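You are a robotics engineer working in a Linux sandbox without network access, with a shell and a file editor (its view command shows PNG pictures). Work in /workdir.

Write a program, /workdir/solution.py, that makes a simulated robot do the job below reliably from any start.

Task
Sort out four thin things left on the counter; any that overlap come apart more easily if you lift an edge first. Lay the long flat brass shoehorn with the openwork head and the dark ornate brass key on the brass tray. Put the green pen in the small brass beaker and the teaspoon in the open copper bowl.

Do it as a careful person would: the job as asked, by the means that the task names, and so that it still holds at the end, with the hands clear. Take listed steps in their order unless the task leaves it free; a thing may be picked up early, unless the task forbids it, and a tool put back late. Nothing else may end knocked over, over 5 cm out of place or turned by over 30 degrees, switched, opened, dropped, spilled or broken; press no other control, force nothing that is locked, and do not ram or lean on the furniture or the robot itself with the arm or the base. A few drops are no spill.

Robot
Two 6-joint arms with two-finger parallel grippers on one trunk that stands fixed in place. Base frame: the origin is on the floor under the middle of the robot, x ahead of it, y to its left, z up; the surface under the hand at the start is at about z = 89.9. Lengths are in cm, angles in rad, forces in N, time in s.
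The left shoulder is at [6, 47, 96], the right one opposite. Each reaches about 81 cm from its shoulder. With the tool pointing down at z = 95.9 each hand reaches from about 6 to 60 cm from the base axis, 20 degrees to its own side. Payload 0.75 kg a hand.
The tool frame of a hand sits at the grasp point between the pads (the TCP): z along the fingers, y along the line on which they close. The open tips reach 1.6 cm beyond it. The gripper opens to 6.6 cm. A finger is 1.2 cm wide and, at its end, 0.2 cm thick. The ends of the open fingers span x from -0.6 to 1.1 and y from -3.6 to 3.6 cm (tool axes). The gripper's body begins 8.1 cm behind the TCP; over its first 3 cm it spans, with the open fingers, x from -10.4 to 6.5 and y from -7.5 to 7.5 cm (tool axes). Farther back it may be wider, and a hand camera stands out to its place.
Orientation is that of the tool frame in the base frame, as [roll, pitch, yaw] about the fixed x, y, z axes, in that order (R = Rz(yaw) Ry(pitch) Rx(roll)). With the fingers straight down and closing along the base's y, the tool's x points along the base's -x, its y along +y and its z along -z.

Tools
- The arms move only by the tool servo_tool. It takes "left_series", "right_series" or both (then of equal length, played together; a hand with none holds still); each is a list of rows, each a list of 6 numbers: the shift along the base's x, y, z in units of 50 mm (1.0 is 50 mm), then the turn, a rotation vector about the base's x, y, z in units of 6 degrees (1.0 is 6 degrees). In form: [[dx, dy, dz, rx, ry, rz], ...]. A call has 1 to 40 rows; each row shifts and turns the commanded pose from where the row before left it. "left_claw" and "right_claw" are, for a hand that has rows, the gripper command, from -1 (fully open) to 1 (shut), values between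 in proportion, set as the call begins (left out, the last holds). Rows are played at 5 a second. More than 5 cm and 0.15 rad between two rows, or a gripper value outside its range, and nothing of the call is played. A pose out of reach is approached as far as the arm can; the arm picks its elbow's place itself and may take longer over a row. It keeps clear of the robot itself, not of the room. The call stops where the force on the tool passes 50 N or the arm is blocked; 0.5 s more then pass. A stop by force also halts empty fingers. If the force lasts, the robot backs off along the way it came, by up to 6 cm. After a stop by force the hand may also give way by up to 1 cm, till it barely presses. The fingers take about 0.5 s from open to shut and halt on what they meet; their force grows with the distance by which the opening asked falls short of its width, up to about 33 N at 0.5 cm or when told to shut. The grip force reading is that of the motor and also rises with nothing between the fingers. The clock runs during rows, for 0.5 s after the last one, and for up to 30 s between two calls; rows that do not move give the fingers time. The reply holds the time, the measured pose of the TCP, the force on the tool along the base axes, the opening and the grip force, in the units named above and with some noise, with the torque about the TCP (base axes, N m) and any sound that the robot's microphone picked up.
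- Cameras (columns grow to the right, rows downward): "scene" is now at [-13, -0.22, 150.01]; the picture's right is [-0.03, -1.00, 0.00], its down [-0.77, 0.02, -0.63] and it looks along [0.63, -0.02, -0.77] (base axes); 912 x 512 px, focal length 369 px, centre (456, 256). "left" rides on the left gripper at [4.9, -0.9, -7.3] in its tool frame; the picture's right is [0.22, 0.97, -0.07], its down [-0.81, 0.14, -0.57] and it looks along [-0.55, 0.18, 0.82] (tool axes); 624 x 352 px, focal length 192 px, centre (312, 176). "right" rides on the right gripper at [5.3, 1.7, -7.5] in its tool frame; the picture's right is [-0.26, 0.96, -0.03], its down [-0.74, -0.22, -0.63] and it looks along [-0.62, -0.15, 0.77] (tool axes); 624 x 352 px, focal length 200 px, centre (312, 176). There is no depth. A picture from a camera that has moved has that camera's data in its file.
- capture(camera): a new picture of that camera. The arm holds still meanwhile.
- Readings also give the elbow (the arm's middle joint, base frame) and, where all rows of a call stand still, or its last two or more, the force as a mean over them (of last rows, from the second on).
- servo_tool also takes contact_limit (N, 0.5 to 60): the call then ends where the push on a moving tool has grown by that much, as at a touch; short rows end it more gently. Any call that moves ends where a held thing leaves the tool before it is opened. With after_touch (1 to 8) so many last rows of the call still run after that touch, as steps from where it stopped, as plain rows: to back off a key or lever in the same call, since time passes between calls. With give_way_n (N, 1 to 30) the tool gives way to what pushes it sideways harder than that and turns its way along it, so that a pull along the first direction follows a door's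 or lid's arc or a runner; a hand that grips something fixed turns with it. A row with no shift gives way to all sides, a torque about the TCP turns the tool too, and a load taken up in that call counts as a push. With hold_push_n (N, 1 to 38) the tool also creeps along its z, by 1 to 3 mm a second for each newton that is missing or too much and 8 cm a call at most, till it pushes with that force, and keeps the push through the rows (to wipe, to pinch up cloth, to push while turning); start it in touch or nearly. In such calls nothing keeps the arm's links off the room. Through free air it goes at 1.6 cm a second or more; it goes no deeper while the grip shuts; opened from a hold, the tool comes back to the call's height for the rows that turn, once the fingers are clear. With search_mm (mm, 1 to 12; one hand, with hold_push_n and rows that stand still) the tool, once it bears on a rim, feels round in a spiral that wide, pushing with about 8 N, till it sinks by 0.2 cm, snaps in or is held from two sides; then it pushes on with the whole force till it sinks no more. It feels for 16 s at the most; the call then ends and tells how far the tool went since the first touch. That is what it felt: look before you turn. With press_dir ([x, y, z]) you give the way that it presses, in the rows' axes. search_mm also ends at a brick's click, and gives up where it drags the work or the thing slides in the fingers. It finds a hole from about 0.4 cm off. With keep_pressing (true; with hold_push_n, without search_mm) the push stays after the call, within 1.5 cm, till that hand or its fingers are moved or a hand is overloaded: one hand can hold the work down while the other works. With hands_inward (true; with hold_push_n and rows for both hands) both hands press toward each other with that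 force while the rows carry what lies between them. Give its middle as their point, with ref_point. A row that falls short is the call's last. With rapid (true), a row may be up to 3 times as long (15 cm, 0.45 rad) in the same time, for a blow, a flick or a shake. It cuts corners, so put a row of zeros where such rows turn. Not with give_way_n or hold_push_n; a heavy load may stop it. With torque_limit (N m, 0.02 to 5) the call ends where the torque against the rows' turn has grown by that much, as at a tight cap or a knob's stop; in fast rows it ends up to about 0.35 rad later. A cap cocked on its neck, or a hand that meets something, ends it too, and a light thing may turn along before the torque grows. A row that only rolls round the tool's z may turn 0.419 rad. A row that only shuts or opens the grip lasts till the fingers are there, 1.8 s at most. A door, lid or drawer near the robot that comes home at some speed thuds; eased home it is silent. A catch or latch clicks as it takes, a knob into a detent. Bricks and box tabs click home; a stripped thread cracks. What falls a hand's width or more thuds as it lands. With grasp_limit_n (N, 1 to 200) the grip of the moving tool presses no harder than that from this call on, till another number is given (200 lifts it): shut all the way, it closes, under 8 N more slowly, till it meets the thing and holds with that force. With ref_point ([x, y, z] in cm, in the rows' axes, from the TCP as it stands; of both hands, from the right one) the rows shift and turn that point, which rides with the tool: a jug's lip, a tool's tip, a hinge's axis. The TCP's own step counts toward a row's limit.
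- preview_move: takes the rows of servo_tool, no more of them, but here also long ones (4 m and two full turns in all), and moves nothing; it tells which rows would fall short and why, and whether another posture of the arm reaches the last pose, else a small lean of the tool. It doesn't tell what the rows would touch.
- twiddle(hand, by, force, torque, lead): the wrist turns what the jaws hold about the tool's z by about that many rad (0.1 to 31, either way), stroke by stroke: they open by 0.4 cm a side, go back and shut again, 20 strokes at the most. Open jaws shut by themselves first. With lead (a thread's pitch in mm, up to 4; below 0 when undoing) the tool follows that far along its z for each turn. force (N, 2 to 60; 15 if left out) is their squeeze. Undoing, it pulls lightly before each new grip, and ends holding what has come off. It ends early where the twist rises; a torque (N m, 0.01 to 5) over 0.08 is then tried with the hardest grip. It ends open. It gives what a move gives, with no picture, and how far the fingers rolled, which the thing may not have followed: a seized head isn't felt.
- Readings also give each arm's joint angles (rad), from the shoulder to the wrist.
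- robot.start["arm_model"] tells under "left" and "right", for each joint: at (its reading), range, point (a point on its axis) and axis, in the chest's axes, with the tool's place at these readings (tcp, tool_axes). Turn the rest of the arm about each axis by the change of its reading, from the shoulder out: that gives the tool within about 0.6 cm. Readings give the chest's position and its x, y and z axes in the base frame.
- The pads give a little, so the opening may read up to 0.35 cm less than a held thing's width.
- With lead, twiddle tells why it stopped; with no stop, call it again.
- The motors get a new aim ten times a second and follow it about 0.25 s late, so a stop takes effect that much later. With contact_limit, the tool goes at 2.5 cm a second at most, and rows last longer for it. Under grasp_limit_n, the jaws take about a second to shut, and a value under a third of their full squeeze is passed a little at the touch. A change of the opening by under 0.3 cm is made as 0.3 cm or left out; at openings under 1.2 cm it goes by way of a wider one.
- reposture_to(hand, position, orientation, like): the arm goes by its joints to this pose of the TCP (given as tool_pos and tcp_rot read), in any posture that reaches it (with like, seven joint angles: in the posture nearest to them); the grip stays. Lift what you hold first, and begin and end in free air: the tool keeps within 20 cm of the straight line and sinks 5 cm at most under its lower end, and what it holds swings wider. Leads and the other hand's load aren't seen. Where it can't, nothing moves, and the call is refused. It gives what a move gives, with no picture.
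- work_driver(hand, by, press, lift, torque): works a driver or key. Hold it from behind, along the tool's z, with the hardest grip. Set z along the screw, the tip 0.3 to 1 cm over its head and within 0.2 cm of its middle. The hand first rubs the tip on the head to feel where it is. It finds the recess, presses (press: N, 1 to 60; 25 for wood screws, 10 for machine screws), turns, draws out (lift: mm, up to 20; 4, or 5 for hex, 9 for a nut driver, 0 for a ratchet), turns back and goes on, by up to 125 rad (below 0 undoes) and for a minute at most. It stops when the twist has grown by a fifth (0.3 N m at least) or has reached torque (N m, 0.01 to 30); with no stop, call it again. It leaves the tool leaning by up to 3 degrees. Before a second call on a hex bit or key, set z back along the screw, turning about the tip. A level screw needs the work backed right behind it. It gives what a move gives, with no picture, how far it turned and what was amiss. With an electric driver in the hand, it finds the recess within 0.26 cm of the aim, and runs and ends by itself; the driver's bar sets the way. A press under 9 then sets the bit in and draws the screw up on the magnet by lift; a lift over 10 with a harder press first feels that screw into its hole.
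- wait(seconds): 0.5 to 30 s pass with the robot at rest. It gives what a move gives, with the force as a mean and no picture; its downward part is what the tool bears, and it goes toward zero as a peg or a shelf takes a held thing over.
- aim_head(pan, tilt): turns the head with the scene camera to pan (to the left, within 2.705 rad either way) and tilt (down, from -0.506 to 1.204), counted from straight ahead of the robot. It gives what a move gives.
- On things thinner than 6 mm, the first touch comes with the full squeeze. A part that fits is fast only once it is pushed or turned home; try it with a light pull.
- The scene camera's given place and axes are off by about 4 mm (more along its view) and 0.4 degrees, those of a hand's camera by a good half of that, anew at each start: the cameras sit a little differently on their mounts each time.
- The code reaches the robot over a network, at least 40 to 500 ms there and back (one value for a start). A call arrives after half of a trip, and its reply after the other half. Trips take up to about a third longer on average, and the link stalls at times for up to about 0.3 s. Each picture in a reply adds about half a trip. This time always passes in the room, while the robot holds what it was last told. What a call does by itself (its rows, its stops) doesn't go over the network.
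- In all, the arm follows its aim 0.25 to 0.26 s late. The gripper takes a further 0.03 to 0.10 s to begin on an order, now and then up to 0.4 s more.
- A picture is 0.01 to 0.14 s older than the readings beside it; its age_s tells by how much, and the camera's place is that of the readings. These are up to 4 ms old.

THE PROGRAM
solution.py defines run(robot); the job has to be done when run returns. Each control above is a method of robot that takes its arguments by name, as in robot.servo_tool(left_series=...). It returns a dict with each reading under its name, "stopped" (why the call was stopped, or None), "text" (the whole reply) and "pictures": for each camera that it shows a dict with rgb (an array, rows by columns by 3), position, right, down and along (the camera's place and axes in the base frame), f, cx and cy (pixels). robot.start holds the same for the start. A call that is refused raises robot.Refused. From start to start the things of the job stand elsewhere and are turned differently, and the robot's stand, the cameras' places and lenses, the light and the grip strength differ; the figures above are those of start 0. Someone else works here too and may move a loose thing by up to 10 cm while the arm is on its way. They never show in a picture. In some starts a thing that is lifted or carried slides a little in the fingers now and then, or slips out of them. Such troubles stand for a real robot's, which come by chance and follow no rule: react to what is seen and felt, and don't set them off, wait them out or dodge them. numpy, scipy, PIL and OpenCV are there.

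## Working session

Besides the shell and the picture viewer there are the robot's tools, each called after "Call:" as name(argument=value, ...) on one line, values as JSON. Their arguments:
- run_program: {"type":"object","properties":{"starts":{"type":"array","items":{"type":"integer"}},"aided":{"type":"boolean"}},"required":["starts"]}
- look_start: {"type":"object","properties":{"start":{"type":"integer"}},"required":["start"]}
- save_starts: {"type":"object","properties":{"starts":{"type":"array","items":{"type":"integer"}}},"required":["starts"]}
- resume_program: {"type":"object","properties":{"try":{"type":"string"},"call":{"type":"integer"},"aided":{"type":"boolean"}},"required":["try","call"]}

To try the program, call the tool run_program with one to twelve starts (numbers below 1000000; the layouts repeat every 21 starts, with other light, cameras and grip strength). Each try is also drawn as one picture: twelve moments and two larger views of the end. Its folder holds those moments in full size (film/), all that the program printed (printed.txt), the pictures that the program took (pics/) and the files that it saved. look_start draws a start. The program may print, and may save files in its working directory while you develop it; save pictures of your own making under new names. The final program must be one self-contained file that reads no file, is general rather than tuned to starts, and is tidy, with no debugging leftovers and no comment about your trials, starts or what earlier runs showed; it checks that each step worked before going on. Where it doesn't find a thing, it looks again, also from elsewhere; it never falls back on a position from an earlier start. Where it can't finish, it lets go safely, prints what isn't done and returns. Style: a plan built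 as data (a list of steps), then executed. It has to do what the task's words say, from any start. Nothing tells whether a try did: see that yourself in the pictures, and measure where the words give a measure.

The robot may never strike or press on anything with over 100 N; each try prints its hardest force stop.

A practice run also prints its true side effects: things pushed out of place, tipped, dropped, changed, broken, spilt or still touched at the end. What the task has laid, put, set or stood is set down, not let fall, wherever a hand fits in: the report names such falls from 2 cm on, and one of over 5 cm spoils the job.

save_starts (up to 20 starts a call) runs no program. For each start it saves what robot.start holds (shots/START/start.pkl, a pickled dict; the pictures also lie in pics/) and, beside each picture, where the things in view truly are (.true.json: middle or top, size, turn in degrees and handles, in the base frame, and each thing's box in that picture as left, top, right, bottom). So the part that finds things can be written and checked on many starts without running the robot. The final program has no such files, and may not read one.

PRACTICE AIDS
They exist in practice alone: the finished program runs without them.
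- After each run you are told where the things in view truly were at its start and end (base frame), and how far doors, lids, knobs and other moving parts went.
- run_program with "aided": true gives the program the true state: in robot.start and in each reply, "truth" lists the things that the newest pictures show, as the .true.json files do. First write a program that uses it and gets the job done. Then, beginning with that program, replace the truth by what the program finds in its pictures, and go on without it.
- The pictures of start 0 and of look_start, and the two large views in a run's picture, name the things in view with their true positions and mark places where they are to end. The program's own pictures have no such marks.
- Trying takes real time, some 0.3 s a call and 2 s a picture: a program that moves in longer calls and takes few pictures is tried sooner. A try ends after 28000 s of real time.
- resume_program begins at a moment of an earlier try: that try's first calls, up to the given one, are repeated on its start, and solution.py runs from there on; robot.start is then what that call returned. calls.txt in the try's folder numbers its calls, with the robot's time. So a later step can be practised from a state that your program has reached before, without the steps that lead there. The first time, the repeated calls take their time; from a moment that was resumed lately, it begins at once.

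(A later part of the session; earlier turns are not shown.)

```bash
cd /workdir && cat src/c_arm.py
```

```text
# ---------------------------------------------------------------- arms

DOWN = turn("y", 180)
UPPER_ARM, FOREARM, HAND, FINGERTIP, FULL_OPENING = 30.59, 30.0, 19.98, 1.6, 6.6
LONGEST_REACH = 60.1  # of the wrist from the shoulder
# The parts of the hand as balls (x, y, z, radius) in the tool frame; a finger's y is from its pad.
FINGER_BALLS = ([(0.25, 0.1, 1, 0.6)] + [(x, 0.6, -0.5, 0.75) for x in (-0.3, 0.8)]
                + [(x, y, -2, 0.85) for x in (-0.6, 1.1) for y in (0.7, 1.6)]
                + [(x, y, z, 1) for x in (-0.8, 1.2) for y in (0.8, 2.3) for z in (-3.7, -6.2)])
BODY_BALLS = [(x, y, -10.4, 2.4) for x in (-1, 1) for y in (-5.4, -1.8, 1.8, 5.4)] + [
    (5.4, 0, -7.9, 1.6), (-5, 0, -13, 2.2), (-8.3, 0, -12.3, 3), (0, 0, -15, 3.6), (0, 0, -20, 5.5)]


class Arm:
    def __init__(self, robot, side):
        self.robot, self.side, self.reading, self.other = robot, side, robot.start, None
        model = robot.start["arm_model"][side]
        self.shoulder = np.add(robot.start["chest position"], model["point"][1])
        self.rest = shift(*(self.shoulder + [24, 0, 18])) @ DOWN
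        self.command = self.pose
        self.camera = apply(np.linalg.inv(self.pose), [robot.start["pictures"][side]["position"]])[0]

    @property
    def pose(self):
        pose = shift(*self.reading[self.side + "_tool_pos"])
        pose[:3, :3] = Rotation.from_euler("xyz", self.reading[self.side + "_tcp_rot"]).as_matrix()
        return pose

    @property
    def height(self):
        return self.pose[2, 3]

    @property
    def sag(self):
        return self.command[2, 3] - self.height

    @property
    def opening(self):
        return self.reading[self.side + "_gripper_width"]

    @property
    def push(self):
        return self.reading[self.side + "_wrist_force"][2]

    def wrist(self, pose):
        """The wrist's place, from the shoulder."""
        return pose[..., :3, 3] - HAND * pose[..., :3, 2] - self.shoulder

    def angles(self, pose):
        """The forearm's swing and dip and the wrist's roll, bend and spin at a tool pose."""
        wrist = self.wrist(pose)
        span = length(wrist)
        swing = np.degrees(np.arctan2(wrist[..., 1], wrist[..., 0]))
        corner = (span ** 2 + FOREARM ** 2 - UPPER_ARM ** 2) / (2 * span * FOREARM)
        dip = np.degrees(np.arccos(np.clip(corner, -1, 1)) - np.arcsin(wrist[..., 2] / span))
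        m = turn("y", -dip) @ turn("z", -swing) @ pose @ turn("y", -90)
        joints = np.degrees([np.arctan2(m[..., 1, 0], -m[..., 2, 0]),
                             np.arccos(np.clip(m[..., 0, 0], -1, 1)),
                             np.arctan2(m[..., 0, 1], m[..., 0, 2])])
        return np.stack([swing, dip, *joints])

    def strain(self, pose):
        """A cost that grows toward the arm's limits and is infinite beyond them."""
        span = length(self.wrist(pose))
        _, _, roll, bend, spin = np.abs(self.angles(pose))
        within = (span < 59.5) & (span > 20) & (bend > 14) & (bend < 120) & (spin < 165) & (roll < 95)
        cost = (excess(span, 56.5) / 2) ** 2 + (excess(spin, 120) / 50) ** 2 + (excess(30, bend) / 12) ** 2
        return np.where(within, cost + (roll / 70) ** 2, np.inf)

    def within_reach(self, pose, reach=60.0):
        """The pose, drawn level toward the shoulder as far as the arm's length demands."""
        wrist = self.wrist(pose)
        share = np.sqrt(reach ** 2 - wrist[..., 2] ** 2) / length(wrist[..., :2])
        back = wrist * np.minimum(share - 1, 0)[..., None]
        return shift(back[..., 0], back[..., 1]) @ pose

    def balls(self, opening):
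        """Balls that cover the fingers, and balls that cover the rest of the hand."""
        fingers = [(x, side * (opening / 2 + y), z, r) for side in (-1, 1) for x, y, z, r in FINGER_BALLS]
        return np.array(fingers), np.array(BODY_BALLS + [(*(self.camera + [0.4, 0, -0.6]), 1.4)])

    def outline(self, pose, opening):
        """Centres and radii of balls that cover the hand and the forearm, in the base frame."""
        hand = np.concatenate(self.balls(opening))
        swing, dip = self.angles(pose)[:2]
        forearm = apply(turn("z", swing) @ turn("y", dip), np.outer(np.linspace(0, -FOREARM, 9), [1, 0, 0]))
        forearm += (self.wrist(pose) + self.shoulder)[..., None, :]
        return np.concatenate([apply(pose, hand[:, :3]), forearm], -2), np.r_[hand[:, 3], [3.6] * 9]

    def between(self, start, end, stride=3.0):
        """Poses on the straight way to a pose, turning as the wrist's joints allow."""
        first, last = self.angles(start), self.angles(end)
        way = end[:3, 3] - start[:3, 3]
        count = int(max(length(way) / stride, length(last - first) / 5)) + 1
        share = np.arange(1, count + 1) / count
        swing, dip, roll, bend, spin = first[:, None] + np.outer(last - first, share)
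        poses = (shift(*(start[:3, 3, None] + np.outer(way, share))) @ turn("z", swing) @ turn("y", dip)
                 @ turn("x", roll) @ turn("y", bend) @ turn("x", spin) @ turn("y", 90))
        return self.within_reach(poses, LONGEST_REACH)

    def follow(self, poses, opening=None, pause=1):
        """Commands the poses in turn; the opening is set as the move begins."""
        moves, previous = [], self.command
        for pose in [*poses, *[poses[-1]] * pause]:
            offset, rotation = difference(previous, pose)
            parts = int(max(length(offset) / 4.5, length(rotation) / 8)) + 1
            moves += [((np.r_[offset / 5, rotation / 6] / parts).tolist(), pose)] * parts
            previous = pose
        grip = {} if opening is None else {self.side + "_claw": float(1 - 2 * opening / FULL_OPENING)}
        for first in range(0, len(moves), 40):
            rows, reached = zip(*moves[first:first + 40])
            try:
                self.reading = self.robot.servo_tool(**{self.side + "_series": list(rows)}, **grip)
            except self.robot.Refused as refusal:
                raise Setback(f"a move was refused: {refusal}") from refusal
            self.command = reached[-1]
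            if self.reading["stopped"]:
                self.other.reading = self.reading
                self.command, self.other.command = self.pose, self.other.pose
                raise Setback(self.reading["stopped"])
            if any(float(way) > 0.5 for way in re.findall(r"short by ([\d.]+) cm", self.reading["text"])):
                self.command = self.pose
                raise Setback("a pose was out of reach")

    def move(self, pose, opening=None, stride=2.0):
        self.follow(self.between(self.command, pose, stride), opening)

    def set_opening(self, opening):
        self.follow([self.command], opening, pause=3)

    def aim(self, pose, height):
        """Commands this height over the pose, making up for how far the soft joints leave the tool aside."""
        trail = self.command[:2, 3] - self.pose[:2, 3]
        self.move(shift(*np.clip(trail, -0.8, 0.8), height - pose[2, 3]) @ pose, stride=0.5)

    def heave(self, rise):
        """Commands the tool higher by the shoulder alone, so that it doesn't scrape while that joint sticks."""
        reach = self.command[:3, 3] - self.shoulder
        hinge = shift(*self.shoulder) @ turn("z", self.angles(self.command)[0])
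        angle = np.degrees(rise / (reach @ hinge[:3, 0]))
        self.follow(hinge @ turn("y", -angle * np.linspace(0, 1, 5)[1:]) @ np.linalg.inv(hinge) @ self.command)

    def lift_off(self, rise):
        wanted = self.height + rise
        for _ in range(5):
            if self.height < wanted - 0.4:
                self.heave(wanted - self.height + max(0.5 - self.sag, 0))

    def rise_to(self, pose):
        """Goes to a pose and commands it higher for as long as the arm sags below it."""
        self.aim(pose, pose[2, 3] + max(self.sag, 0))
        for _ in range(4):
            missing = pose[2, 3] - self.height
            if missing < 0.5:
                return
            self.aim(pose, self.command[2, 3] + missing + 0.3)

    def lower_to(self, pose, reserve=0.0):
        """Lowers the tool to a pose and at most the reserve beyond; tells whether it met something."""
        heights = [self.height]
        while self.height > pose[2, 3] - reserve + 0.15:
            step = np.clip(0.7 * (self.height - pose[2, 3] - reserve), 0.3 + 0.2 * max(self.sag, 0), 2.5)
            self.aim(pose, self.command[2, 3] - step)
            heights.append(self.height)
            stalled = len(heights) > 2 and heights[-3] - self.height < 0.15
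            plain = self.push > 15 or (not reserve and self.height < pose[2, 3] + 1)
            if self.sag < (-2.0 if not stalled else -0.5 if plain else -1.2):
                return True
        return False
```

```bash
cd /workdir && cat src/d_plan.py
```

```text
# ---------------------------------------------------------------- planning

def item_balls(name):
    """Balls that cover an item, in its own frame."""
    return np.array([(x, 0, ITEMS[name].height, r) for x, r in ITEMS[name].discs])


def wall_distance(wall, radius, height):
    distance = np.inf
    for (r0, h0), (r1, h1) in zip(wall, wall[1:]):
        dr, dh = r1 - r0, h1 - h0
        share = np.clip(((radius - r0) * dr + (height - h0) * dh) / (dr * dr + dh * dh), 0, 1)
        distance = np.minimum(distance, np.hypot(radius - r0 - share * dr, height - h0 - share * dh))
    return distance


class World:
    """Where things were last seen."""

    def __init__(self, level, viewpoint):
        self.level, self.viewpoint = level, np.asarray(viewpoint)
        self.poses = {}
        self.delivered = set()  # items that were let go over their place
        self.filled = set()  # vessels seen to hold their item
        self.ground = np.zeros((0, 2))

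    def relocate(self, place, pose):
        """Notes that a place was moved; the tray takes along what lies on it."""
        old, self.poses[place] = self.poses[place], pose
        motion = min(pose @ turn("z", [0, 180]) @ np.linalg.inv(old), key=lambda motion: abs(heading(motion)))
        for name in ITEMS.keys() & self.poses.keys():
            if place == "tray" and lies_on_tray(name, self.poses[name], old):
                self.poses[name] = motion @ self.poses[name]

    def distance(self, points):
        """How far points are from the vessels and from what sticks out of them."""
        height, distance = points[..., 2] - self.level, np.full(points.shape[:-1], np.inf)
        full = {PLACES[item] for item in self.delivered - self.poses.keys()}
        for name in WALLS.keys() & self.poses.keys():
            wall = (FULL_WALLS if name in full else WALLS)[name]
            radius = length(points[..., :2] - self.poses[name][:2, 3])
            distance = np.minimum(distance, wall_distance(wall, radius, height))
        return distance

    def clearance(self, arm, poses, opening):
        """The room left round the fingers and round the rest of the hand, at each tool pose."""
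        fingers, body = arm.balls(opening)
        points = apply(poses, body[:, :3])
        room = np.minimum(self.distance(points), points[..., 2] - self.level - TRAY_HEIGHT)
        return ((self.distance(apply(poses, fingers[:, :3])) - fingers[:, 3]).min(-1),
                (room - body[:, 3]).min(-1))

    def gap(self, points, ignore=None):
        """How far points are from the items, seen from above."""
        gap = np.full(points.shape[:-1], np.inf)
        for name in ITEMS.keys() & self.poses.keys() - {ignore}:
            balls = item_balls(name)
            for centre, radius in zip(apply(self.poses[name], balls[:, :3]), balls[:, 3]):
                gap = np.minimum(gap, length(points[..., :2] - centre[:2]) - radius)
        return gap

    def beyond_tray(self, points):
        if "tray" not in self.poses:
            return np.full(points.shape[:-1], np.inf)
        return (np.abs(apply(np.linalg.inv(self.poses["tray"]), points)[..., :2]) - TRAY_HALF).max(-1)

    def within_edge(self, points):
        if "counter edge" not in self.poses:
            return np.full(points.shape[:-1], np.inf)
        return apply(np.linalg.inv(self.poses["counter edge"]), points)[..., 0]

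    def room(self, points, ignore=None):
        """How far points on the counter are from its edge and from everything on it."""
        return np.min([self.gap(points, ignore), self.distance(points) - 2, self.beyond_tray(points),
                       self.within_edge(points)], 0)

    def mark_ground(self):
        """Notes grid points that lie between the things, and so on the counter."""
        if len(self.poses) < 3:
            raise Setback("too little of the counter is to be seen")
        hull = cv2.convexHull(np.float32([pose[:2, 3] for pose in self.poses.values()]))
        grid = zip(*combinations(np.arange(20.0, 58, 4), np.arange(-60.0, 60, 5)))
        self.ground = np.array([point for point in grid if cv2.pointPolygonTest(hull, point, True) > -3])


# Ways to set an item down: its poses, their costs and the offsets from which it is lowered.
Spots = namedtuple("Spots", "place poses costs entries")


class Route(namedtuple("Route", "cost arm grip grasp place spot entry")):
    """How an item is taken (the grasp is the tool's pose in the item's frame) and where it is set down."""

    @property
    def goal(self):
        return self.spot @ self.grasp

    @property
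    def above(self):
        return shift(*self.entry) @ self.goal


WEAK = 25.0  # the cost of a grasp that slants more than its grip allows, so that it is a last resort


def grasps(grip):
    """Tool poses in an item's frame, with the fingertips on the surface, and their costs."""
    flip, lean, cant = combinations([0, 180], np.arange(-42, 43, 7), np.arange(-35, 36, 7))
    corner = 0.6 * np.sin(np.radians(lean))
    depth = (grip.height - grip.opening / 2 * np.sin(np.radians(np.abs(cant)))) / np.cos(np.radians(cant))
    poses = (shift(grip.x, 0, grip.height) @ turn("z", flip) @ turn("x", cant)
             @ shift(-corner, 0, np.abs(corner) - depth) @ turn("y", lean) @ DOWN @ shift(-0.25, 0, -FINGERTIP))
    beyond = excess(np.abs(lean), grip.lean) + excess(np.abs(cant), grip.cant)
    return poses, 3 * np.minimum((lean / grip.lean) ** 2, 1) + (cant / 11) ** 2 + WEAK * (beyond > 0) + beyond / 7


def footing_costs(world, name, poses, opening):
    """The cost of setting the fingertips down by another item, the tray's rim or, if low, the counter's edge."""
    tips = apply(poses, [(x, y * opening / 2, FINGERTIP) for x in (-0.35, 0.85) for y in (-1, 0, 1)])
    rim = np.abs(world.beyond_tray(tips) + 1) - 1
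    edge = world.within_edge(tips) - 1.5 + 4 * (tips[..., 2] - world.poses[name][2, 3])
    return 3 * excess(0.6, np.min([world.gap(tips, name), rim, edge], (0, -1)))


def tray_overhang(name, poses, tray):
    """How far an item reaches beyond the tray's flat floor."""
    balls = item_balls(name)
    points = apply(np.linalg.inv(tray) @ poses, balls[:, :3])
    return (np.abs(points[..., :2]) + balls[:, 3:] - TRAY_FLOOR_HALF).max((-1, -2))


def lies_on_tray(name, pose, tray):
    return tray_overhang(name, pose, tray) < (TRAY_HALF - TRAY_FLOOR_HALF).min() + 0.7


def tray_spots(world, name, grip):
    x, y, yaw = combinations(np.arange(-7, 7.1, 0.5), np.arange(-4, 4.1, 0.5), np.arange(0, 360, 5))
    poses = world.poses["tray"] @ shift(x, y, FLOORS["tray"]) @ turn("z", yaw)
    overhang, balls = tray_overhang(name, poses, world.poses["tray"]), item_balls(name)
    gap = (world.gap(apply(poses, balls[:, :3]), name) - balls[:, 3]).min(-1)
    costs = (excess(overhang, -0.3) / 0.7) ** 2 + (excess(2.0, gap) / 0.7) ** 2
    best = [np.flatnonzero(yaw == angle)[costs[yaw == angle].argmin()] for angle in np.unique(yaw)]
    pitches = [-10, 0, 10] if name == "key" else [0]
    index, roll, pitch = combinations([i for i in best if overhang[i] < 1.9], np.arange(-24, 25, 8), pitches)
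    tilted = turn("y", pitch) @ turn("x", roll)
    lowest = (apply(tilted, balls[:, :3] * [1, 0, 0])[..., 2] - np.abs(tilted[:, 2, 1:2]) * balls[:, 3]).min(-1)
    return Spots("tray", poses[index] @ shift(z=-lowest) @ tilted,
                 costs[index] - costs.min() + (roll / 18) ** 2 + (pitch / 12) ** 2,
                 np.tile([0, 0, 3.5], (len(index), 1)))


def beaker_spots(world, name, grip):
    """The pen stands nearly upright on the end that is farther from the fingers."""
    yaw, tilt, roll = combinations(np.arange(0, 360, 15), [5, 12, 19], np.arange(-180, 180, 30))
    base = world.poses["beaker"] @ turn("z", yaw)
    aside = 3.0 * np.tan(np.radians(tilt))
    poses = (base @ shift(aside, 0, FLOORS["beaker"] + 0.3) @ turn("y", 90 - tilt) @ turn("x", roll)
             @ shift(-7.1, 0, -ITEMS[name].height) @ turn("z", 180 * (grip.x > 0)))
    costs = (roll / 70) ** 2 + (tilt / 13) ** 2
    return Spots("beaker", poses, costs, [0, 0, 8.5] - aside[:, None] * base[:, :3, 0])


def bowl_spots(world, name, grip):
    """The spoon's handle slants up over the rim; its scoop is on the floor or, for a far bowl, a little short of it."""
    yaw, tilt, roll, short = combinations(np.arange(0, 360, 15), np.arange(36, 61, 6), np.arange(-60, 61, 15), [0, 1])
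    base = world.poses["bowl"] @ turn("z", yaw)
    scoop = np.hypot(2.1 * np.sin(np.radians(tilt)), 0.7 * np.cos(np.radians(tilt)))
    poses = (base @ shift(tilt / 27 - 2.4 * short, 0, FLOORS["bowl"] + scoop + short) @ turn("y", tilt)
             @ turn("x", roll) @ shift(-4.7, 0, -1))
    costs = (roll / 40) ** 2 + ((tilt - 36) / 12) ** 2 + 7 * short
    return Spots("bowl", poses, costs, shift(-1, 0, 6 - short)[:, :3, 3])


HOVER = np.array([0, 0, 3.0])


def tool_costs(world, arm, poses, entries, opening):
    """The cost of working at each tool pose and of coming in to it; infinite where it can't be done."""
    raised = poses.copy()
    raised[..., :3, 3] += entries
    costs = np.where(length(arm.wrist(raised)) < 60, 0.0, np.inf)
    near = np.isfinite(costs)
    costs[near] = np.maximum(arm.strain(poses[near]), arm.strain(raised[near]))
    near = np.isfinite(costs)
    fingers, body = world.clearance(arm, poses[near], opening)
    costs[near] += np.where((fingers > 0.2) & (body > 0.6),
                            (excess(1.6, fingers) / 0.45) ** 2 + (excess(2.5, body) / 0.9) ** 2, np.inf)
    return costs


def hidden_share(world, arm, poses, vessel):
    """How much the arm hides from the scene camera, at each tool pose: of a vessel, and of the space over it."""
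    radius, height = WALLS[vessel][-1]
    marks = [(0, 0, height), (-radius, 0, height / 3), (0, radius, height / 2), (0, -radius, height / 2),
             (0, -1.5, height + 3), (0, 1.5, height + 3), (0, -1.5, height + 7), (0, 1.5, height + 7)]
    rays = world.poses[vessel][:3, 3] + marks - world.viewpoint
    centres, radii = arm.outline(poses, 1)
    centres -= world.viewpoint
    aside = (centres ** 2).sum(-1, keepdims=True) - (centres @ rays.T / length(rays)) ** 2
    hidden = (aside < radii[:, None] ** 2).any(-2)
    return hidden[:, :4].mean(-1), hidden[:, 4:].mean(-1)


def release_opening(name):
    return ITEMS[name].width + 1.2


def spot_costs(world, arm, name, spots, grasp_poses):
    """A table of costs: a row for each spot, a column for each grasp."""
    poses = spots.poses[:, None] @ grasp_poses
    costs = spots.costs[:, None] + tool_costs(world, arm, poses, spots.entries[:, None], release_opening(name))
    if spots.place in WALLS:
        i, j = np.nonzero(np.isfinite(costs))
        vessel, over = hidden_share(world, arm, shift(*spots.entries[i].T) @ poses[i, j], spots.place)
        costs[i, j] += 4 * vessel ** 2 + 3 * over * (spots.place == "beaker")
    return costs


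def counter_spots(world, name, grip=None):
    """Free places on the counter where an item can wait for a better grasp or for the other hand."""
    index, yaw = combinations(np.arange(len(world.ground)), np.arange(0, 360, 30))
    poses = shift(*world.ground[index].T, world.level) @ turn("z", yaw)
    balls = item_balls(name)
    room = (world.room(apply(poses, balls[:, :3]), name) - balls[:, 3]).min(-1)
    return Spots("counter", poses[room > 2], excess(4, room[room > 2]), np.tile(HOVER, ((room > 2).sum(), 1)))


SPOTS = {"tray": tray_spots, "beaker": beaker_spots, "bowl": bowl_spots, "counter": counter_spots}


def plan_route(world, arms, step, failed, detour_cost=9.0):
    """The best hand, grasp and spot for a step, by way of the counter if no hand can do it at once.

    Grasps like the failed ones cost more.
    """
    name, routes, ways = step.item, [], []
    stops = counter_spots(world, name)
    onward = np.full(len(stops.poses), np.inf)
    for arm in arms:
        for rank, grip in enumerate(ITEMS[name].grips):
            poses, costs = grasps(grip)
            costs = costs + rank + sum(2 * np.exp(-length(length(poses - grasp)) ** 2) for grasp in failed)
            spots = SPOTS[step.place](world, name, grip)
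            take = (costs + tool_costs(world, arm, world.poses[name] @ poses, HOVER, grip.opening)
                    + footing_costs(world, name, world.poses[name] @ poses, grip.opening))
            useful = (costs < WEAK) | (take < np.sort(take)[12])
            poses, costs, take = poses[useful], costs[useful], take[useful]
            put, stop = (spot_costs(world, arm, name, where, poses) for where in (spots, stops))
            onward = np.minimum(onward, (stop + costs + put.min(0)).min(1) + detour_cost)
            ways.append((arm, grip, poses, take, spots, put, stop))
    for arm, grip, poses, take, spots, put, stop in ways:
        for where, total in ((spots, take + put), (stops, take + stop + onward[:, None])):
            if np.isfinite(total).any():
                i, j = np.unravel_index(total.argmin(), total.shape)
                routes.append(Route(total[i, j], arm, grip, poses[j], where.place, where.poses[i], where.entries[i]))
    if not routes:
        raise Setback("no hand can reach it and take it there")
    return min(routes, key=lambda route: route.cost)


def plan_spot(world, route, name, place):
    """The route with the best spot for its grasp, rather one like the spot that it has."""
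    spots = SPOTS[place](world, name, route.grip)
    costs = spot_costs(world, route.arm, name, spots, route.grasp[None])[:, 0]
    if not np.isfinite(costs).any():
        raise Setback(f"the {place} can't be reached with this grasp")
    change = (spots.poses - route.spot)[:, :3]
    i = (costs + 0.4 * length(length(change[..., :3])) + 0.02 * length(change[..., 3])).argmin()
    return route._replace(cost=costs[i], place=place, spot=spots.poses[i], entry=spots.entries[i])


def plan_path(world, arm, goal, opening, load=None):
    """The lowest way to the goal on which the hand and its load (balls in the tool frame) stay clear.

    It is commanded higher by as much as the arm sags.
    """
    sag = max(arm.sag, 0)
    start, paths = shift(z=-sag) @ arm.command, []
    low, high = sorted([start[2, 3], goal[2, 3]])
    for height in [low, (low + high) / 2, *(high + np.arange(0, 16, 3))]:
        corners = [arm.within_reach(shift(z=height - pose[2, 3]) @ pose, 59)
                   for pose in (start, goal) if height > pose[2, 3]]
        stations = [start, *corners, goal]
        legs = list(zip(stations, stations[1:]))
        fine = np.concatenate([[start], *[arm.between(a, b, 1.0) for a, b in legs]])
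        room = np.minimum(*world.clearance(arm, fine, opening))
        if load is not None:
            points = apply(fine, load[:, :3])
            free = np.minimum(world.distance(points) - load[:, 3], points[..., 2] - world.level - 1)
            room = np.minimum(room, free.min(-1))
        along = np.r_[0, np.cumsum(length(np.diff(fine[:, :3, 3], axis=0)))]
        wanted = np.minimum(np.minimum(room[0] + 0.1 * along, room[-1] + 0.1 * (along[-1] - along)), 2.8)
        lack = (wanted - room).max() + excess(arm.angles(fine)[3].max(), 124)
        paths.append((max(lack, 0.3), np.concatenate([arm.between(a, b) for a, b in legs])))
        if lack <= 0.3:
            break
    return arm.within_reach(shift(z=sag) @ min(paths, key=lambda path: path[0])[1], LONGEST_REACH)
```

```bash
cd /workdir && cat src/e_job.py
```

```text
# ---------------------------------------------------------------- the job

ROUGH_LEVEL = 90.0
MOST_ATTEMPTS = 9
EMPTY = 0.06  # the opening of jaws that have shut on nothing
FLAT = {"shoehorn", "key", "teaspoon"}  # on edge these can sink so far into the pads that the jaws read empty
PLAINEST_FIRST = ["pen", "teaspoon", "shoehorn", "key"]
LOOKALIKES = {"shoehorn": "key"}
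# The least score of a match that is expected there, that is found by searching, that needs no second look,
# that holds against signs to the contrary, and that can't be part of another thing.
FAINT, CLEAR, SURE, STRONG, UNMISTAKABLE = 0.15, 0.25, 0.33, 0.42, 0.52
UNSEEN = Match(0.0, None)
IN_HAND, IN_VESSEL = 0.2, {"beaker": 0.05, "bowl": 0.2}


@contextmanager
def noted(action):
    """Prints a setback in an action and goes on."""
    try:
        yield
    except Setback as setback:
        print(f"{action}: {setback}")


class Job:
    def __init__(self, robot):
        self.robot = robot
        left, right = self.arms = Arm(robot, "left"), Arm(robot, "right")
        left.other, right.other = right, left
        self.world = World(ROUGH_LEVEL, robot.start["pictures"]["scene"]["position"])
        self.scene_offset = np.zeros(3)
        self.last_known = {}
        self.misses = {name: [] for name in ITEMS}
        self.failed_grasps = {name: [] for name in ITEMS}
        self.held = self.route = None
        self.level_is_felt = False

    def picture(self, camera):
        return self.robot.capture(camera=camera)["pictures"][camera]

    def scene_view(self):
        view = View(self.picture("scene"), self.scene_offset)
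        for arm in self.arms:
            centres, radii = arm.outline(arm.pose, arm.opening)
            view.hide_balls(centres, radii + 1.3)
        return view

    def hand_view(self, arm):
        view = View(self.picture(arm.side))
        view.hide_fingers(arm)
        return view

    def close_view(self, arm, place):
        """A picture from a hand that points at a place from above, leaning the more the farther off that is."""
        lean = np.clip(1.3 * (apart(place, shift(*arm.shoulder)) - 45), 0, 35)
        over = (place @ turn("z", arm.angles(place @ DOWN)[0]) @ shift(-2 - 18 * np.tan(np.radians(lean)), 0, 18)
                @ turn("y", -lean) @ DOWN)
        with noted("Looking with a hand"):
            self.travel(arm, arm.within_reach(over, 57))
        view = self.hand_view(arm)
        self.tidy_up()
        return view

    def whereabouts(self, name):
        """Where to look for a thing: where it was let go or first seen, or else among the other items."""
        others = [pose for other, pose in self.last_known.items() if other in ITEMS] or [WORKSPACE]
        return shift(*self.last_known.get(name, np.mean(others, 0))[:2, 3], self.world.level)

    def survey(self, steps):
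        """Finds things anew, with the hands' cameras where the head's leaves doubt; gives the first step not done."""
        found, filled = {}, set()
        self.read(self.scene_view(), found, filled)
        for step in steps:
            for name, least in ((step.place, CLEAR), (step.item, STRONG if self.misses[step.item] else SURE)):
                place = self.whereabouts(name)
                for arm in sorted(self.arms, key=lambda arm: length(arm.wrist(place))):
                    if step.place not in filled and found.get(name, UNSEEN).score < least:
                        self.read(self.close_view(arm, place), found, filled, only=name)
            if not self.is_done(step):
                return step
        return None

    def read(self, view, found, filled, only=None):
        """Adds what a view shows to the things found and to the vessels that hold their item."""
        whole = copy.deepcopy(view)
        for name in [*LANDMARKS, *PLAINEST_FIRST]:
            if only in (None, name):
                inside = self.sighting_in_vessel(whole, name, found)
                if inside:
                    view.hide_thing(name, inside.pose)
                match = self.best_sighting(view, name, found) if name in ITEMS else view.find(name, self.world.level)
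                if match.score > max(STRONG if self.was_put_in_vessel(name) else CLEAR, found.get(name, UNSEEN).score):
                    found[name] = match
                    self.last_known.setdefault(name, match.pose)
                elif inside:
                    filled.add(PLACES[name])
                    found.pop(name, None)
            if name in found:
                view.hide_thing(name, found[name].pose, name in filled)
        self.world.poses, self.world.filled = {name: match.pose for name, match in found.items()}, set(filled)

    def was_put_in_vessel(self, name):
        return name in self.world.delivered and PLACES[name] in WALLS

    def sighting_in_vessel(self, view, name, found):
        """The match of an item in the vessel where it was put, if it is to be seen there."""
        vessel = PLACES.get(name)
        if not self.was_put_in_vessel(name) or vessel not in found:
            return None
        match = view.find_in_vessel(name, vessel, found[vessel].pose)
        return match if match.score > IN_VESSEL[vessel] else None

    def best_sighting(self, view, name, found):
        """The best match of an item: rather near its whereabouts, and not where the hand twice saw nothing."""
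        view, near = copy.deepcopy(view), self.whereabouts(name)
        for first, second in zip(self.misses[name], self.misses[name][1:]):
            if apart(first, second) < 2:
                view.hide_thing(name, second @ np.diag([1.2, 2, 1, 1]))
        if name in LOOKALIKES:
            score, pose = view.find(LOOKALIKES[name], self.world.level)
            if score > UNMISTAKABLE:
                view.hide_thing(LOOKALIKES[name], pose)
        matches = [view.find(name, self.world.level), view.find_around(name, near)]
        if "tray" in found:
            tray = found["tray"].pose
            score, pose = view.find_on_tray(name, tray)
            expected = name in self.world.delivered and PLACES[name] == "tray" and lies_on_tray(name, pose, tray)
            matches.append(Match(score + 0.15 * (expected and score > FAINT), pose))
        return best(Match(score - 0.1 * (apart(pose, near) > 16) - 0.3 * (apart(pose, near) > 45), pose)
                    for score, pose in matches)

    def is_done(self, step):
        poses = self.world.poses
        if step.place != "tray":
            return step.place in self.world.filled
        return step.item in poses and "tray" in poses and lies_on_tray(step.item, poses[step.item], poses["tray"])

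    def travel(self, arm, goal):
        if self.held:
            load = item_balls(self.held)
            load[:, :3] = apply(np.linalg.inv(self.route.grasp), load[:, :3])
            arm.follow(plan_path(self.world, arm, goal, arm.opening, load))
        else:
            arm.follow(plan_path(self.world, arm, goal, FULL_OPENING), FULL_OPENING)

    def clear_view(self):
        for arm in self.arms:
            with noted(f"Clearing the view of the {arm.side} hand"):
                arm.move(arm.rest, stride=3)
        self.robot.aim_head(pan=0.0, tilt=0.8)

    def feel_level(self):
        """Feels for the counter's height at a free place between the things."""
        world = self.world
        world.mark_ground()
        poses = shift(*world.ground.T, world.level + FINGERTIP) @ DOWN
        crowding = excess(6, world.room(poses[:, :3, 3])) ** 2
        costs = np.array([crowding + tool_costs(world, arm, poses, HOVER, FULL_OPENING)
                          + np.abs(length(arm.wrist(poses)) - 48) / 10 for arm in self.arms])
        if not np.isfinite(costs).any():
            raise Setback("there is no free place to feel for the counter")
        side, index = np.unravel_index(costs.argmin(), costs.shape)
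        arm = self.arms[side]
        self.travel(arm, shift(z=5) @ poses[index])
        arm.set_opening(0.6)
        if not any(arm.lower_to(shift(z=-depth) @ poses[index], reserve=2.0) for depth in (0, 3)):
            raise Setback("the counter is not to be felt")
        world.level, self.level_is_felt = arm.height - FINGERTIP, True

    def sight(self, name, reach, least):
        """Finds an item with the hand's camera, near where it was; gives the tool pose that takes it."""
        route, expected = self.route, self.world.poses[name]
        expected = shift(z=min(route.arm.height - (expected @ route.grasp)[2, 3], 0)) @ expected
        match = self.hand_view(route.arm).find_close(name, expected, reach, route.grip.x)
        if match.score < least:
            self.misses[name].append(expected)
            raise Setback("it is not where it was seen")
        x, y, _ = apply(match.pose, [[route.grip.x, 0, 0]])[0]
        self.world.poses[name] = shift(x, y, expected[2, 3]) @ turn("z", heading(match.pose)) @ shift(-route.grip.x)
        goal = self.world.poses[name] @ route.grasp
        if apart(goal, route.arm.within_reach(goal)) > 0:
            raise Setback("it lies out of reach for this grasp")
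        return goal

    def straddle(self, name):
        """Lowers the open fingers to the surface on either side of an item, steering by the hand's camera."""
        arm, grip = self.route.arm, self.route.grip
        goal = self.sight(name, (4, 3), CLEAR)
        arm.move(arm.within_reach(shift(*HOVER) @ goal), grip.opening, stride=1)
        for _ in range(3):
            arm.lower_to(shift(z=1.6) @ self.sight(name, (3, 2.5), FAINT))
            goal = self.sight(name, (1.5, 1.5), FAINT)
            if arm.height > goal[2, 3] + 0.8 or apart(goal, arm.pose) < 0.8:
                arm.aim(goal, arm.command[2, 3])
                arm.lower_to(goal, reserve=1.0)
                goal = self.sight(name, (1.5, 1.5), FAINT)
                along, across, _ = apply(np.linalg.inv(arm.pose), [goal[:3, 3]])[0]
                if abs(along) < 0.8 and abs(across) < (grip.opening - ITEMS[name].width) / 2:
                    return
            arm.lift_off(2.5)
        self.failed_grasps[name].append(self.route.grasp)
        raise Setback("the fingers did not get round it")

    def calibrate(self, name, seen):
        """Shifts what the scene camera has found so that its match of an item agrees with the hand's."""
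        poses = self.world.poses
        error = ((poses[name] - seen.pose) @ [self.route.grip.x, 0, 0, 1])[:3] * [1, 1, 0]
        if seen.score > CLEAR and length(self.scene_offset + error) < 3:
            self.scene_offset += error
            poses.update({other: shift(*error) @ poses[other] for other in poses.keys() - {name}})

    def hand_is_empty(self):
        """Whether the jaws have shut on nothing; of a flat item that was lifted, the robot must report the loss."""
        arm = self.route.arm
        in_doubt = self.held in FLAT and self.is_lifted() and "left the tool" not in arm.reading["text"]
        return arm.opening < EMPTY and not in_doubt

    def is_lifted(self):
        return self.route.arm.height > self.world.level + FINGERTIP + 1.5

    def check_hold(self):
        empty = self.hand_is_empty()
        if empty or self.route.arm.opening > ITEMS[self.held].width + 0.6:
            self.failed_grasps[self.held].append(self.route.grasp)
            raise Setback("it is not between the fingers" if empty else "it sits badly in the fingers")

    def pinch(self, name):
        """Shuts the jaws. Strongly canted ones lift off the surface as they shut, and are lowered again halfway."""
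        arm, grasp = self.route.arm, self.route.grasp
        if abs(grasp[2, 1]) > np.sin(np.radians(self.route.grip.cant + 1)):
            arm.set_opening(ITEMS[name].width + 0.7)
            arm.lower_to(self.world.poses[name] @ grasp, reserve=1.0)
        arm.set_opening(0)

    def take(self, name):
        arm, pose = self.route.arm, self.world.poses[name]
        self.travel(arm, arm.within_reach(pose @ self.route.grasp @ shift(z=-10), 59))
        seen = self.scene_view().find_close(name, pose, (4, 3), self.route.grip.x)
        self.straddle(name)
        self.calibrate(name, seen)
        self.route = plan_spot(self.world, self.route, name, self.route.place)
        self.held = name
        self.world.delivered.discard(name)
        self.pinch(name)
        self.check_hold()
        arm.lift_off(3)
        self.check_hold()

    def has_moved(self, place, lowered):
        """Checks a place with the scene camera, past the arm, and notes where it has gone."""
        if place == "counter":
            return False
        view, known = self.scene_view(), self.world.poses[place]
        match, still = view.find(place, self.world.level), view.scores(place, known[None])[0]
        way = apart(match.pose, known)
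        if way > 1 + 2 * lowered and match.score > max(CLEAR, still + 0.1) + 0.15 * lowered:
            self.world.relocate(place, match.pose)
            return True
        if way > 2 and still < FAINT and not lowered:
            raise Setback(f"the {place} is no longer to be seen")
        return False

    def line_up(self):
        """Steers the held item's lower end over its spot by the scene camera, and notes where it hangs."""
        arm, name = self.route.arm, self.held
        end = [-5 * np.sign(self.route.grip.x), 0, ITEMS[name].height, 1]
        for _ in range(3):
            view, pose = View(self.picture("scene"), self.scene_offset), arm.pose @ np.linalg.inv(self.route.grasp)
            match = view.find_held(name, pose)
            error, ray = ((match.pose - pose) @ end)[:3], pose[:3, 3] - view.position
            error -= ray * (error @ ray) / (ray @ ray)
            if match.score < IN_HAND or length(error) < 0.5:
                return
            self.route = self.route._replace(grasp=np.linalg.inv(shift(*error) @ pose) @ arm.pose)
            arm.rise_to(arm.within_reach(self.route.above))

    def bring(self):
        """Carries the held item over its spot and lowers it, following the place if that is moved."""
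        arm, place = self.route.arm, self.route.place
        for _ in range(4):
            self.travel(arm, self.route.above)
            arm.rise_to(self.route.above)
            if place == "beaker":
                self.line_up()
            self.check_hold()
            if not self.has_moved(place, lowered=False):
                arm.lower_to(self.route.goal)
                if not self.has_moved(place, lowered=True) and arm.height < self.route.goal[2, 3] + 2.5:
                    return
                arm.lift_off(self.route.above[2, 3] - arm.height)
            self.route = plan_spot(self.world, self.route, self.held, place)
        raise Setback(f"it can't be lowered to its place at the {place}")

    def let_go(self):
        """Opens the fingers, and notes whether the item was last over its place."""
        arm, name = self.route.arm, self.held
        place = PLACES[name]
        last = arm.pose @ np.linalg.inv(self.route.grasp)
        if apart(last, self.world.poses[place]) < (WALLS[place][-1][0] + 1 if place in WALLS else 10):
            self.world.delivered.add(name)
        self.last_known[name], self.held = last, None
        del self.world.poses[name]
        arm.set_opening(min(max(release_opening(name), arm.opening + 0.8), FULL_OPENING))

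    def set_aside(self):
        """Lays the held item on the counter, or else on whatever is under it."""
        arm, floor = self.route.arm, self.world.level + FINGERTIP
        if self.is_lifted() and not self.hand_is_empty():
            try:
                self.route = plan_spot(self.world, self.route, self.held, "counter")
                self.bring()
            except Setback:
                with noted(f"Setting the {self.held} down"):
                    if not self.hand_is_empty():
                        arm.lower_to(shift(z=floor - arm.height) @ arm.pose)
        self.let_go()

    def park(self, arm):
        """Draws the empty hand out along its fingers and takes it to its rest."""
        level = abs(arm.pose[2, 2]) < 0.8 and arm.height > self.world.level + 4
        if level:
            arm.lift_off(0.6)
            arm.move(arm.command @ shift(z=-2), max(arm.opening, 2.5), stride=1)
        arm.lift_off(1.5 if level else 3)
        arm.move(arm.within_reach(shift(z=2) @ arm.command @ shift(z=-4), 59.5), stride=1)
        self.travel(arm, arm.rest)

    def carry_out(self, step):
        missing = [name for name in step if name not in self.world.poses]
        if missing:
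            raise Setback(f"the {missing[0]} is not to be seen")
        self.route = plan_route(self.world, self.arms, step, self.failed_grasps[step.item])
        self.take(step.item)
        self.bring()
        self.let_go()

    def tidy_up(self):
        """Sets down whatever is still held and takes the hands clear."""
        for _ in range(3):
            with noted("Taking the hands clear"):
                if self.held:
                    self.set_aside()
                for arm in self.arms:
                    if apart(arm.command, arm.rest) > 3:
                        self.park(arm)
                return

    def execute(self, plan):
        """Works through the plan; a fresh look after each attempt tells which step is the first not yet done."""
        attempts = Counter()
        while step := self.survey([step for step in plan if attempts[step] < MOST_ATTEMPTS]):
            attempts[step] += 1 if set(step) <= self.world.poses.keys() else 3
            with noted(f"The {step.item}"):
                if self.level_is_felt:
                    self.carry_out(step)
                else:
                    self.feel_level()
            self.tidy_up()


def run(robot):
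    job = Job(robot)
    job.clear_view()
    job.execute(PLAN)
    for step in PLAN:
        print(f"{'Done' if job.is_done(step) else 'Not done'}: {step.item} to the {step.place}")
```

```bash
cd /workdir && cat src/z_rep.py src/z_resume.py src/z_key.py src/z_spy.py && cat mock.py | head -150
```

```text
def _run(robot):
    job=Job(robot);arm=job.arms[1]
    Q=lambda: arm.reading['right_joint angles'][3]
    def show(tag):
        r=arm.reading;h='right'
        print(tag,r['time'],(r['stopped'] or '')[:8],*[f"{r[h+'_'+k]}" for k in('tool_pos','wrist_force')],'q',Q(),'cmd',arm.command[:3,3].round(2),length(arm.wrist(arm.command)).round(2),re.findall('short by [\\d.]+',r['text']))
    def go(tag,poses):
        try: arm.follow(poses)
        except Setback as e: tag+=' !'+str(e)[:10]
        show(tag)
    show('start');home=arm.pose
    out=shift(*(arm.wrist(home)*[.2,.2,0]))@home
    def P(z,s): return arm.within_reach(shift(z=np.asarray(z,float))@out,np.asarray(s,float))
    for i in range(4):
        go('up',P([1,2,3,4],[60.6]*4))
        go('down',P([1],[60.65]))
        if Q()>0.2: break
    go('in',P([0],[59]))
def run(robot): _run(robot)


# ================= development only: makes up what a resumed start lacks
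_run2=run
def run(robot):
    s=robot.start
    print('start keys',[k for k in ('arm_model','chest position') if k in s],list(s['pictures']))
    for c in('left','right','scene'):
        if c not in s['pictures']: s['pictures'][c]=robot.capture(camera=c)['pictures'][c]
    s.setdefault('arm_model',{h:{'point':[0,[6.01,y,0.02]]} for h,y in(('left',47),('right',-47))})
    _run2(robot)


# ================= development only: tries grips on the key
VARIANTS=[(0.1,2.6,0.7,0,0),(-0.15,2.6,0.7,0,0),(0.1,2.6,0.7,180,0),(0.1,2.6,0.7,0,14),(0.1,2.6,0.7,0,-14)]*3
def _run(robot):
    job=Job(robot);job.world.level=90.27;job.level_is_felt=True
    job.read(job.scene_view(),{},set())
    arm=job.arms[1]
    def T():
        robot.capture(camera='scene');t=TRUTH['key'];return f"{t['centre']} {t['yaw']} t{t['tilt']} w{arm.opening}"
    for x,op,wd,flip,lean in VARIANTS:
        out=f"x {x} flip {flip} lean {lean}: "
        robot.capture(camera='right');t=TRUTH['key']
        job.world.poses['key']=shift(*t['centre'][:2],job.world.level)@turn('z',t['yaw']+90)
        grip=Grip(x,0.3,op,14,0);ITEMS['key']=ITEMS['key']._replace(width=wd)
        f,l,c=combinations([0,180],np.arange(-42,43,7),np.arange(-35,36,7))
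        g=grasps(grip)[0][(f==flip)&(l==lean)&(c==0)][0]
        job.route=Route(0,arm,grip,g,'counter',job.world.poses['key'],HOVER)
        out+=f"s{np.sign(g[0,0]):+.0f} "
        if not np.isfinite(arm.strain(job.world.poses['key']@g)): print(out,'unreachable');continue
        try:
            job.travel(arm,arm.within_reach(job.world.poses['key']@g@shift(z=-10),59))
            job.straddle('key');low=job.world.poses['key']@g
            arm.set_opening(0);robot.capture(camera='right');out+=T()
            arm.lift_off(3);robot.capture(camera='right');out+=' | '+T()
            arm.move(shift(0,0,3)@arm.command);arm.move(shift(-6,0,0)@arm.command,stride=3);arm.move(shift(6,0,0)@arm.command,stride=3)
            robot.capture(camera='right');out+=' | '+T()
            arm.lower_to(low);out+=' OK'
        except Setback as e: out+=' !!! '+str(e)[:60]
        print(out)
        arm.set_opening(min(wd+1.5,6.6));arm.lift_off(8)


# ================= development only
import pickle, traceback, time as _time
np.set_printoptions(precision=2, suppress=True, linewidth=200)
NAMES={'brass big key':'key','brass shoehorn':'shoehorn','pen':'pen','teaspoon':'teaspoon','brass beaker':'beaker','copper weighing bowl':'bowl','tarnished brass tray':'tray'}
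LOG=[]
TRUTH={}
def note(tag,**k): LOG.append(('note',tag,k))
class Spy:
    def __init__(s,robot):
        s._r=robot; s.start=robot.start; s.Refused=robot.Refused; s._log('start',{},robot.start)
    def _log(s,name,k,r):
        q=dict(r); q['pictures']={c:{**p,'rgb':cv2.imencode('.png',p['rgb'])[1]} for c,p in r['pictures'].items()}
        for t in r.get('truth',[]):
            if t['name'] in NAMES: TRUTH[NAMES[t['name']]]=t
        LOG.append((name,k,q))
    def __getattr__(s,name):
        def f(**k):
            r=getattr(s._r,name)(**k); s._log(name,k,r); return r
        return f
def _wrap(name):
    f=getattr(Job,name)
    def state(j,a):
        r=j.route
        return dict(args=[x for x in a if isinstance(x,(str,bool,float))],level=j.world.level,poses=dict(j.world.poses),filled=set(j.world.filled),held=j.held,off=j.scene_offset.copy(),
                    route=r and dict(cost=r.cost,side=r.arm.side,gx=r.grip.x,grasp=r.grasp,place=r.place,spot=r.spot,sag=r.arm.sag))
    def g(j,*a,**k):
        note('>'+name,**state(j,a))
        try: r=f(j,*a,**k)
        except Setback as e: note('!'+name,why=str(e),**state(j,a)); raise
        note('<'+name,**state(j,a))
        if name=='check_hold' or name=='has_moved' and k.get('lowered'): j.robot.capture(camera=j.route.arm.side)
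        return r
    setattr(Job,name,g)
if 'Job' in globals():
    for _n in('survey','straddle','take','bring','let_go','park','sight','has_moved','check_hold','line_up'): _wrap(_n)
    def _wv(name):
        f=getattr(View,name)
        def g(v,*a,**k):
            m=f(v,*a,**k); note('='+name,name=a[0],score=m.score,pose=m.pose); return m
        setattr(View,name,g)
    for _n in('find','find_on_tray','find_in_vessel','find_close','find_around','find_held'):
        if hasattr(View,_n): _wv(_n)
_run=run
def run(robot):
    try: _run(Spy(robot))
    except Exception: print(traceback.format_exc())
    finally: pickle.dump(LOG,open('log.pkl','wb'))
"""logic smoke test: ideal arms, truth for vision.  mock.py START [slip] [move] [blind] [stop]"""
import sys,pickle,json,numpy as np,types,time
S=types.ModuleType('S');exec(''.join(open(f'src/{f}.py').read() for f in('a_base','c_arm','b_vision','d_plan','e_job')),S.__dict__)
from dev import startshot,tpose,lev,Rot,shift,turn,apply,length,heading
class Mock:
    class Refused(Exception): pass
    def __init__(m,n,flags):
        s=startshot(n);m.start=s['start'];m.lev=lev(s);m.P={k:tpose(s,k) for k in s['truth']};m.P['counter edge']=shift(22,0,m.lev)
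        m.flags=flags;m.rng=np.random.default_rng(n);m.n=0;m.held=None;m.inside={};m.w=dict(left=6.6,right=6.6)
        m.cmd={h:S.Arm(m,h).pose for h in m.w};m.at=dict(m.cmd)
    def reply(m,stopped=None):
        r=dict(stopped=stopped,text='',pictures={});m.n+=1;assert m.n<6000
        for h in m.w: r.update({h+'_tool_pos':m.at[h][:3,3],h+'_tcp_rot':Rot.from_matrix(m.at[h][:3,:3]).as_euler('xyz'),h+'_gripper_width':m.w[h],h+'_wrist_force':[0,0,12*(m.at[h]-m.cmd[h])[2,3]]})
        return r
    def drop(m):
        n=m.held[0];p=m.P[n];m.held=None
        for v in S.WALLS:
            if S.apart(p,m.P[v])<S.WALLS[v][-1][0]: m.inside[n]=v;return
        m.P[n]=shift(*p[:2,3],m.lev+.4*S.lies_on_tray(n,p,m.P['tray']))@turn('z',heading(p))
    def servo_tool(m,**k):
        h='left' if 'left_series' in k else 'right';rows=np.array(k[h+'_series']);assert len(rows)<=40 and np.isfinite(rows).all()
        stop='stop' in m.flags and m.rng.random()<.02
        for r in rows[:len(rows)//2] if stop else rows:
            assert length(r[:3])<=1 and length(r[3:])*6<8.59
            c=m.cmd[h].copy();c[:3,3]+=5*r[:3];c[:3,:3]=Rot.from_rotvec(6*r[3:],degrees=True).as_matrix()@c[:3,:3];m.cmd[h]=c
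        low=apply(m.cmd[h],[(x,y*m.w[h]/2,1.6) for x in(-.35,.85) for y in(-1,1)])[:,2].min()
        m.at[h]=shift(z=max(m.lev-low,0))@m.cmd[h]
        if stop: m.cmd[h]=m.at[h]
        if h+'_claw' in k:
            assert -1<=k[h+'_claw']<=1
            w=(1-k[h+'_claw'])*3.3
            if m.held and m.held[1]==h:
                if w>m.w[h]: m.drop();m.w[h]=w
            else:
                m.w[h]=w
                for n in S.ITEMS:
                    q=apply(np.linalg.inv(m.P[n])@m.at[h],[(0,0,1.4)])[0]
                    if w<.1 and abs(q[0])<4 and abs(q[1])<1.3 and q[2]<1.5: m.held=(n,h,np.linalg.inv(m.at[h])@m.P[n]);m.w[h]=S.ITEMS[n].width
        if m.held and m.held[1]==h:
            if 'slide' in m.flags and m.rng.random()<.15: m.held=(*m.held[:2],m.held[2]@shift(m.rng.uniform(-1,1))@turn('y',m.rng.uniform(-8,8)))
            m.P[m.held[0]]=m.at[h]@m.held[2]
            if 'slip' in m.flags and m.rng.random()<.08: print('  [slip %s]'%m.held[0]);m.drop();m.w[h]=0
        if 'move' in m.flags and len(rows)>8 and m.rng.random()<.25:
            n=m.rng.choice([n for n in m.P if n not in('counter edge',*m.inside,*m.inside.values(),m.held and m.held[0])]);m.P[n]=shift(*m.rng.uniform(-5,5,2))@m.P[n];print('  [move %s]'%n)
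        return m.reply('force' if stop else None)
    def aim_head(m,**k): return m.reply()
    def capture(m,camera):
        p=dict(m.start['pictures'][camera]);m.cam=camera
        if camera!='scene':
            d=m.at[camera]@np.linalg.inv(S.Arm(m,camera).pose);p['position']=apply(d,[p['position']])[0]
            for a in('right','down','along'): p[a]=d[:3,:3]@p[a]
        return dict(m.reply(),pictures={camera:p})
def go(n,flags):
    m=Mock(n,flags);M=S.Match;V=S.View
    ok=lambda n: n not in m.inside and not('blind' in flags and m.cam=='scene' and n=='pen') and not('gone' in flags and n=='bowl') and 'dark' not in flags
    V.find=lambda v,n,l: M(.5*ok(n),m.P[n])
    V.find_around=lambda v,n,p: M(.5*ok(n)*(S.apart(p,m.P[n])<12),m.P[n])
    V.find_on_tray=lambda v,n,t: M(.4*ok(n)*S.lies_on_tray(n,m.P[n],t),m.P[n])
    V.find_close=lambda v,n,p,r,x: M(.5*(S.apart(p,m.P[n])<r[0]+.5),m.P[n])
    V.find_in_vessel=lambda v,n,w,p: M(.3*(m.inside.get(n)==w),m.P[n])
    V.find_held=lambda v,n,p,*a: M(.5*bool(m.held),m.P[n])
    V.scores=lambda v,n,p: .5*(S.apart(p,m.P[n])<1.5)
    t=time.time();print('== start',n,flags);S.run(m)
    print('  calls',m.n,'inside',m.inside,[round(float(S.tray_overhang(k,m.P[k],m.P['tray'])),1) for k in('shoehorn','key')],'%.0fs'%(time.time()-t))
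if __name__=='__main__':
    for a in sys.argv[1:]:
        n,*f=a.split(',');go(int(n),f)
```

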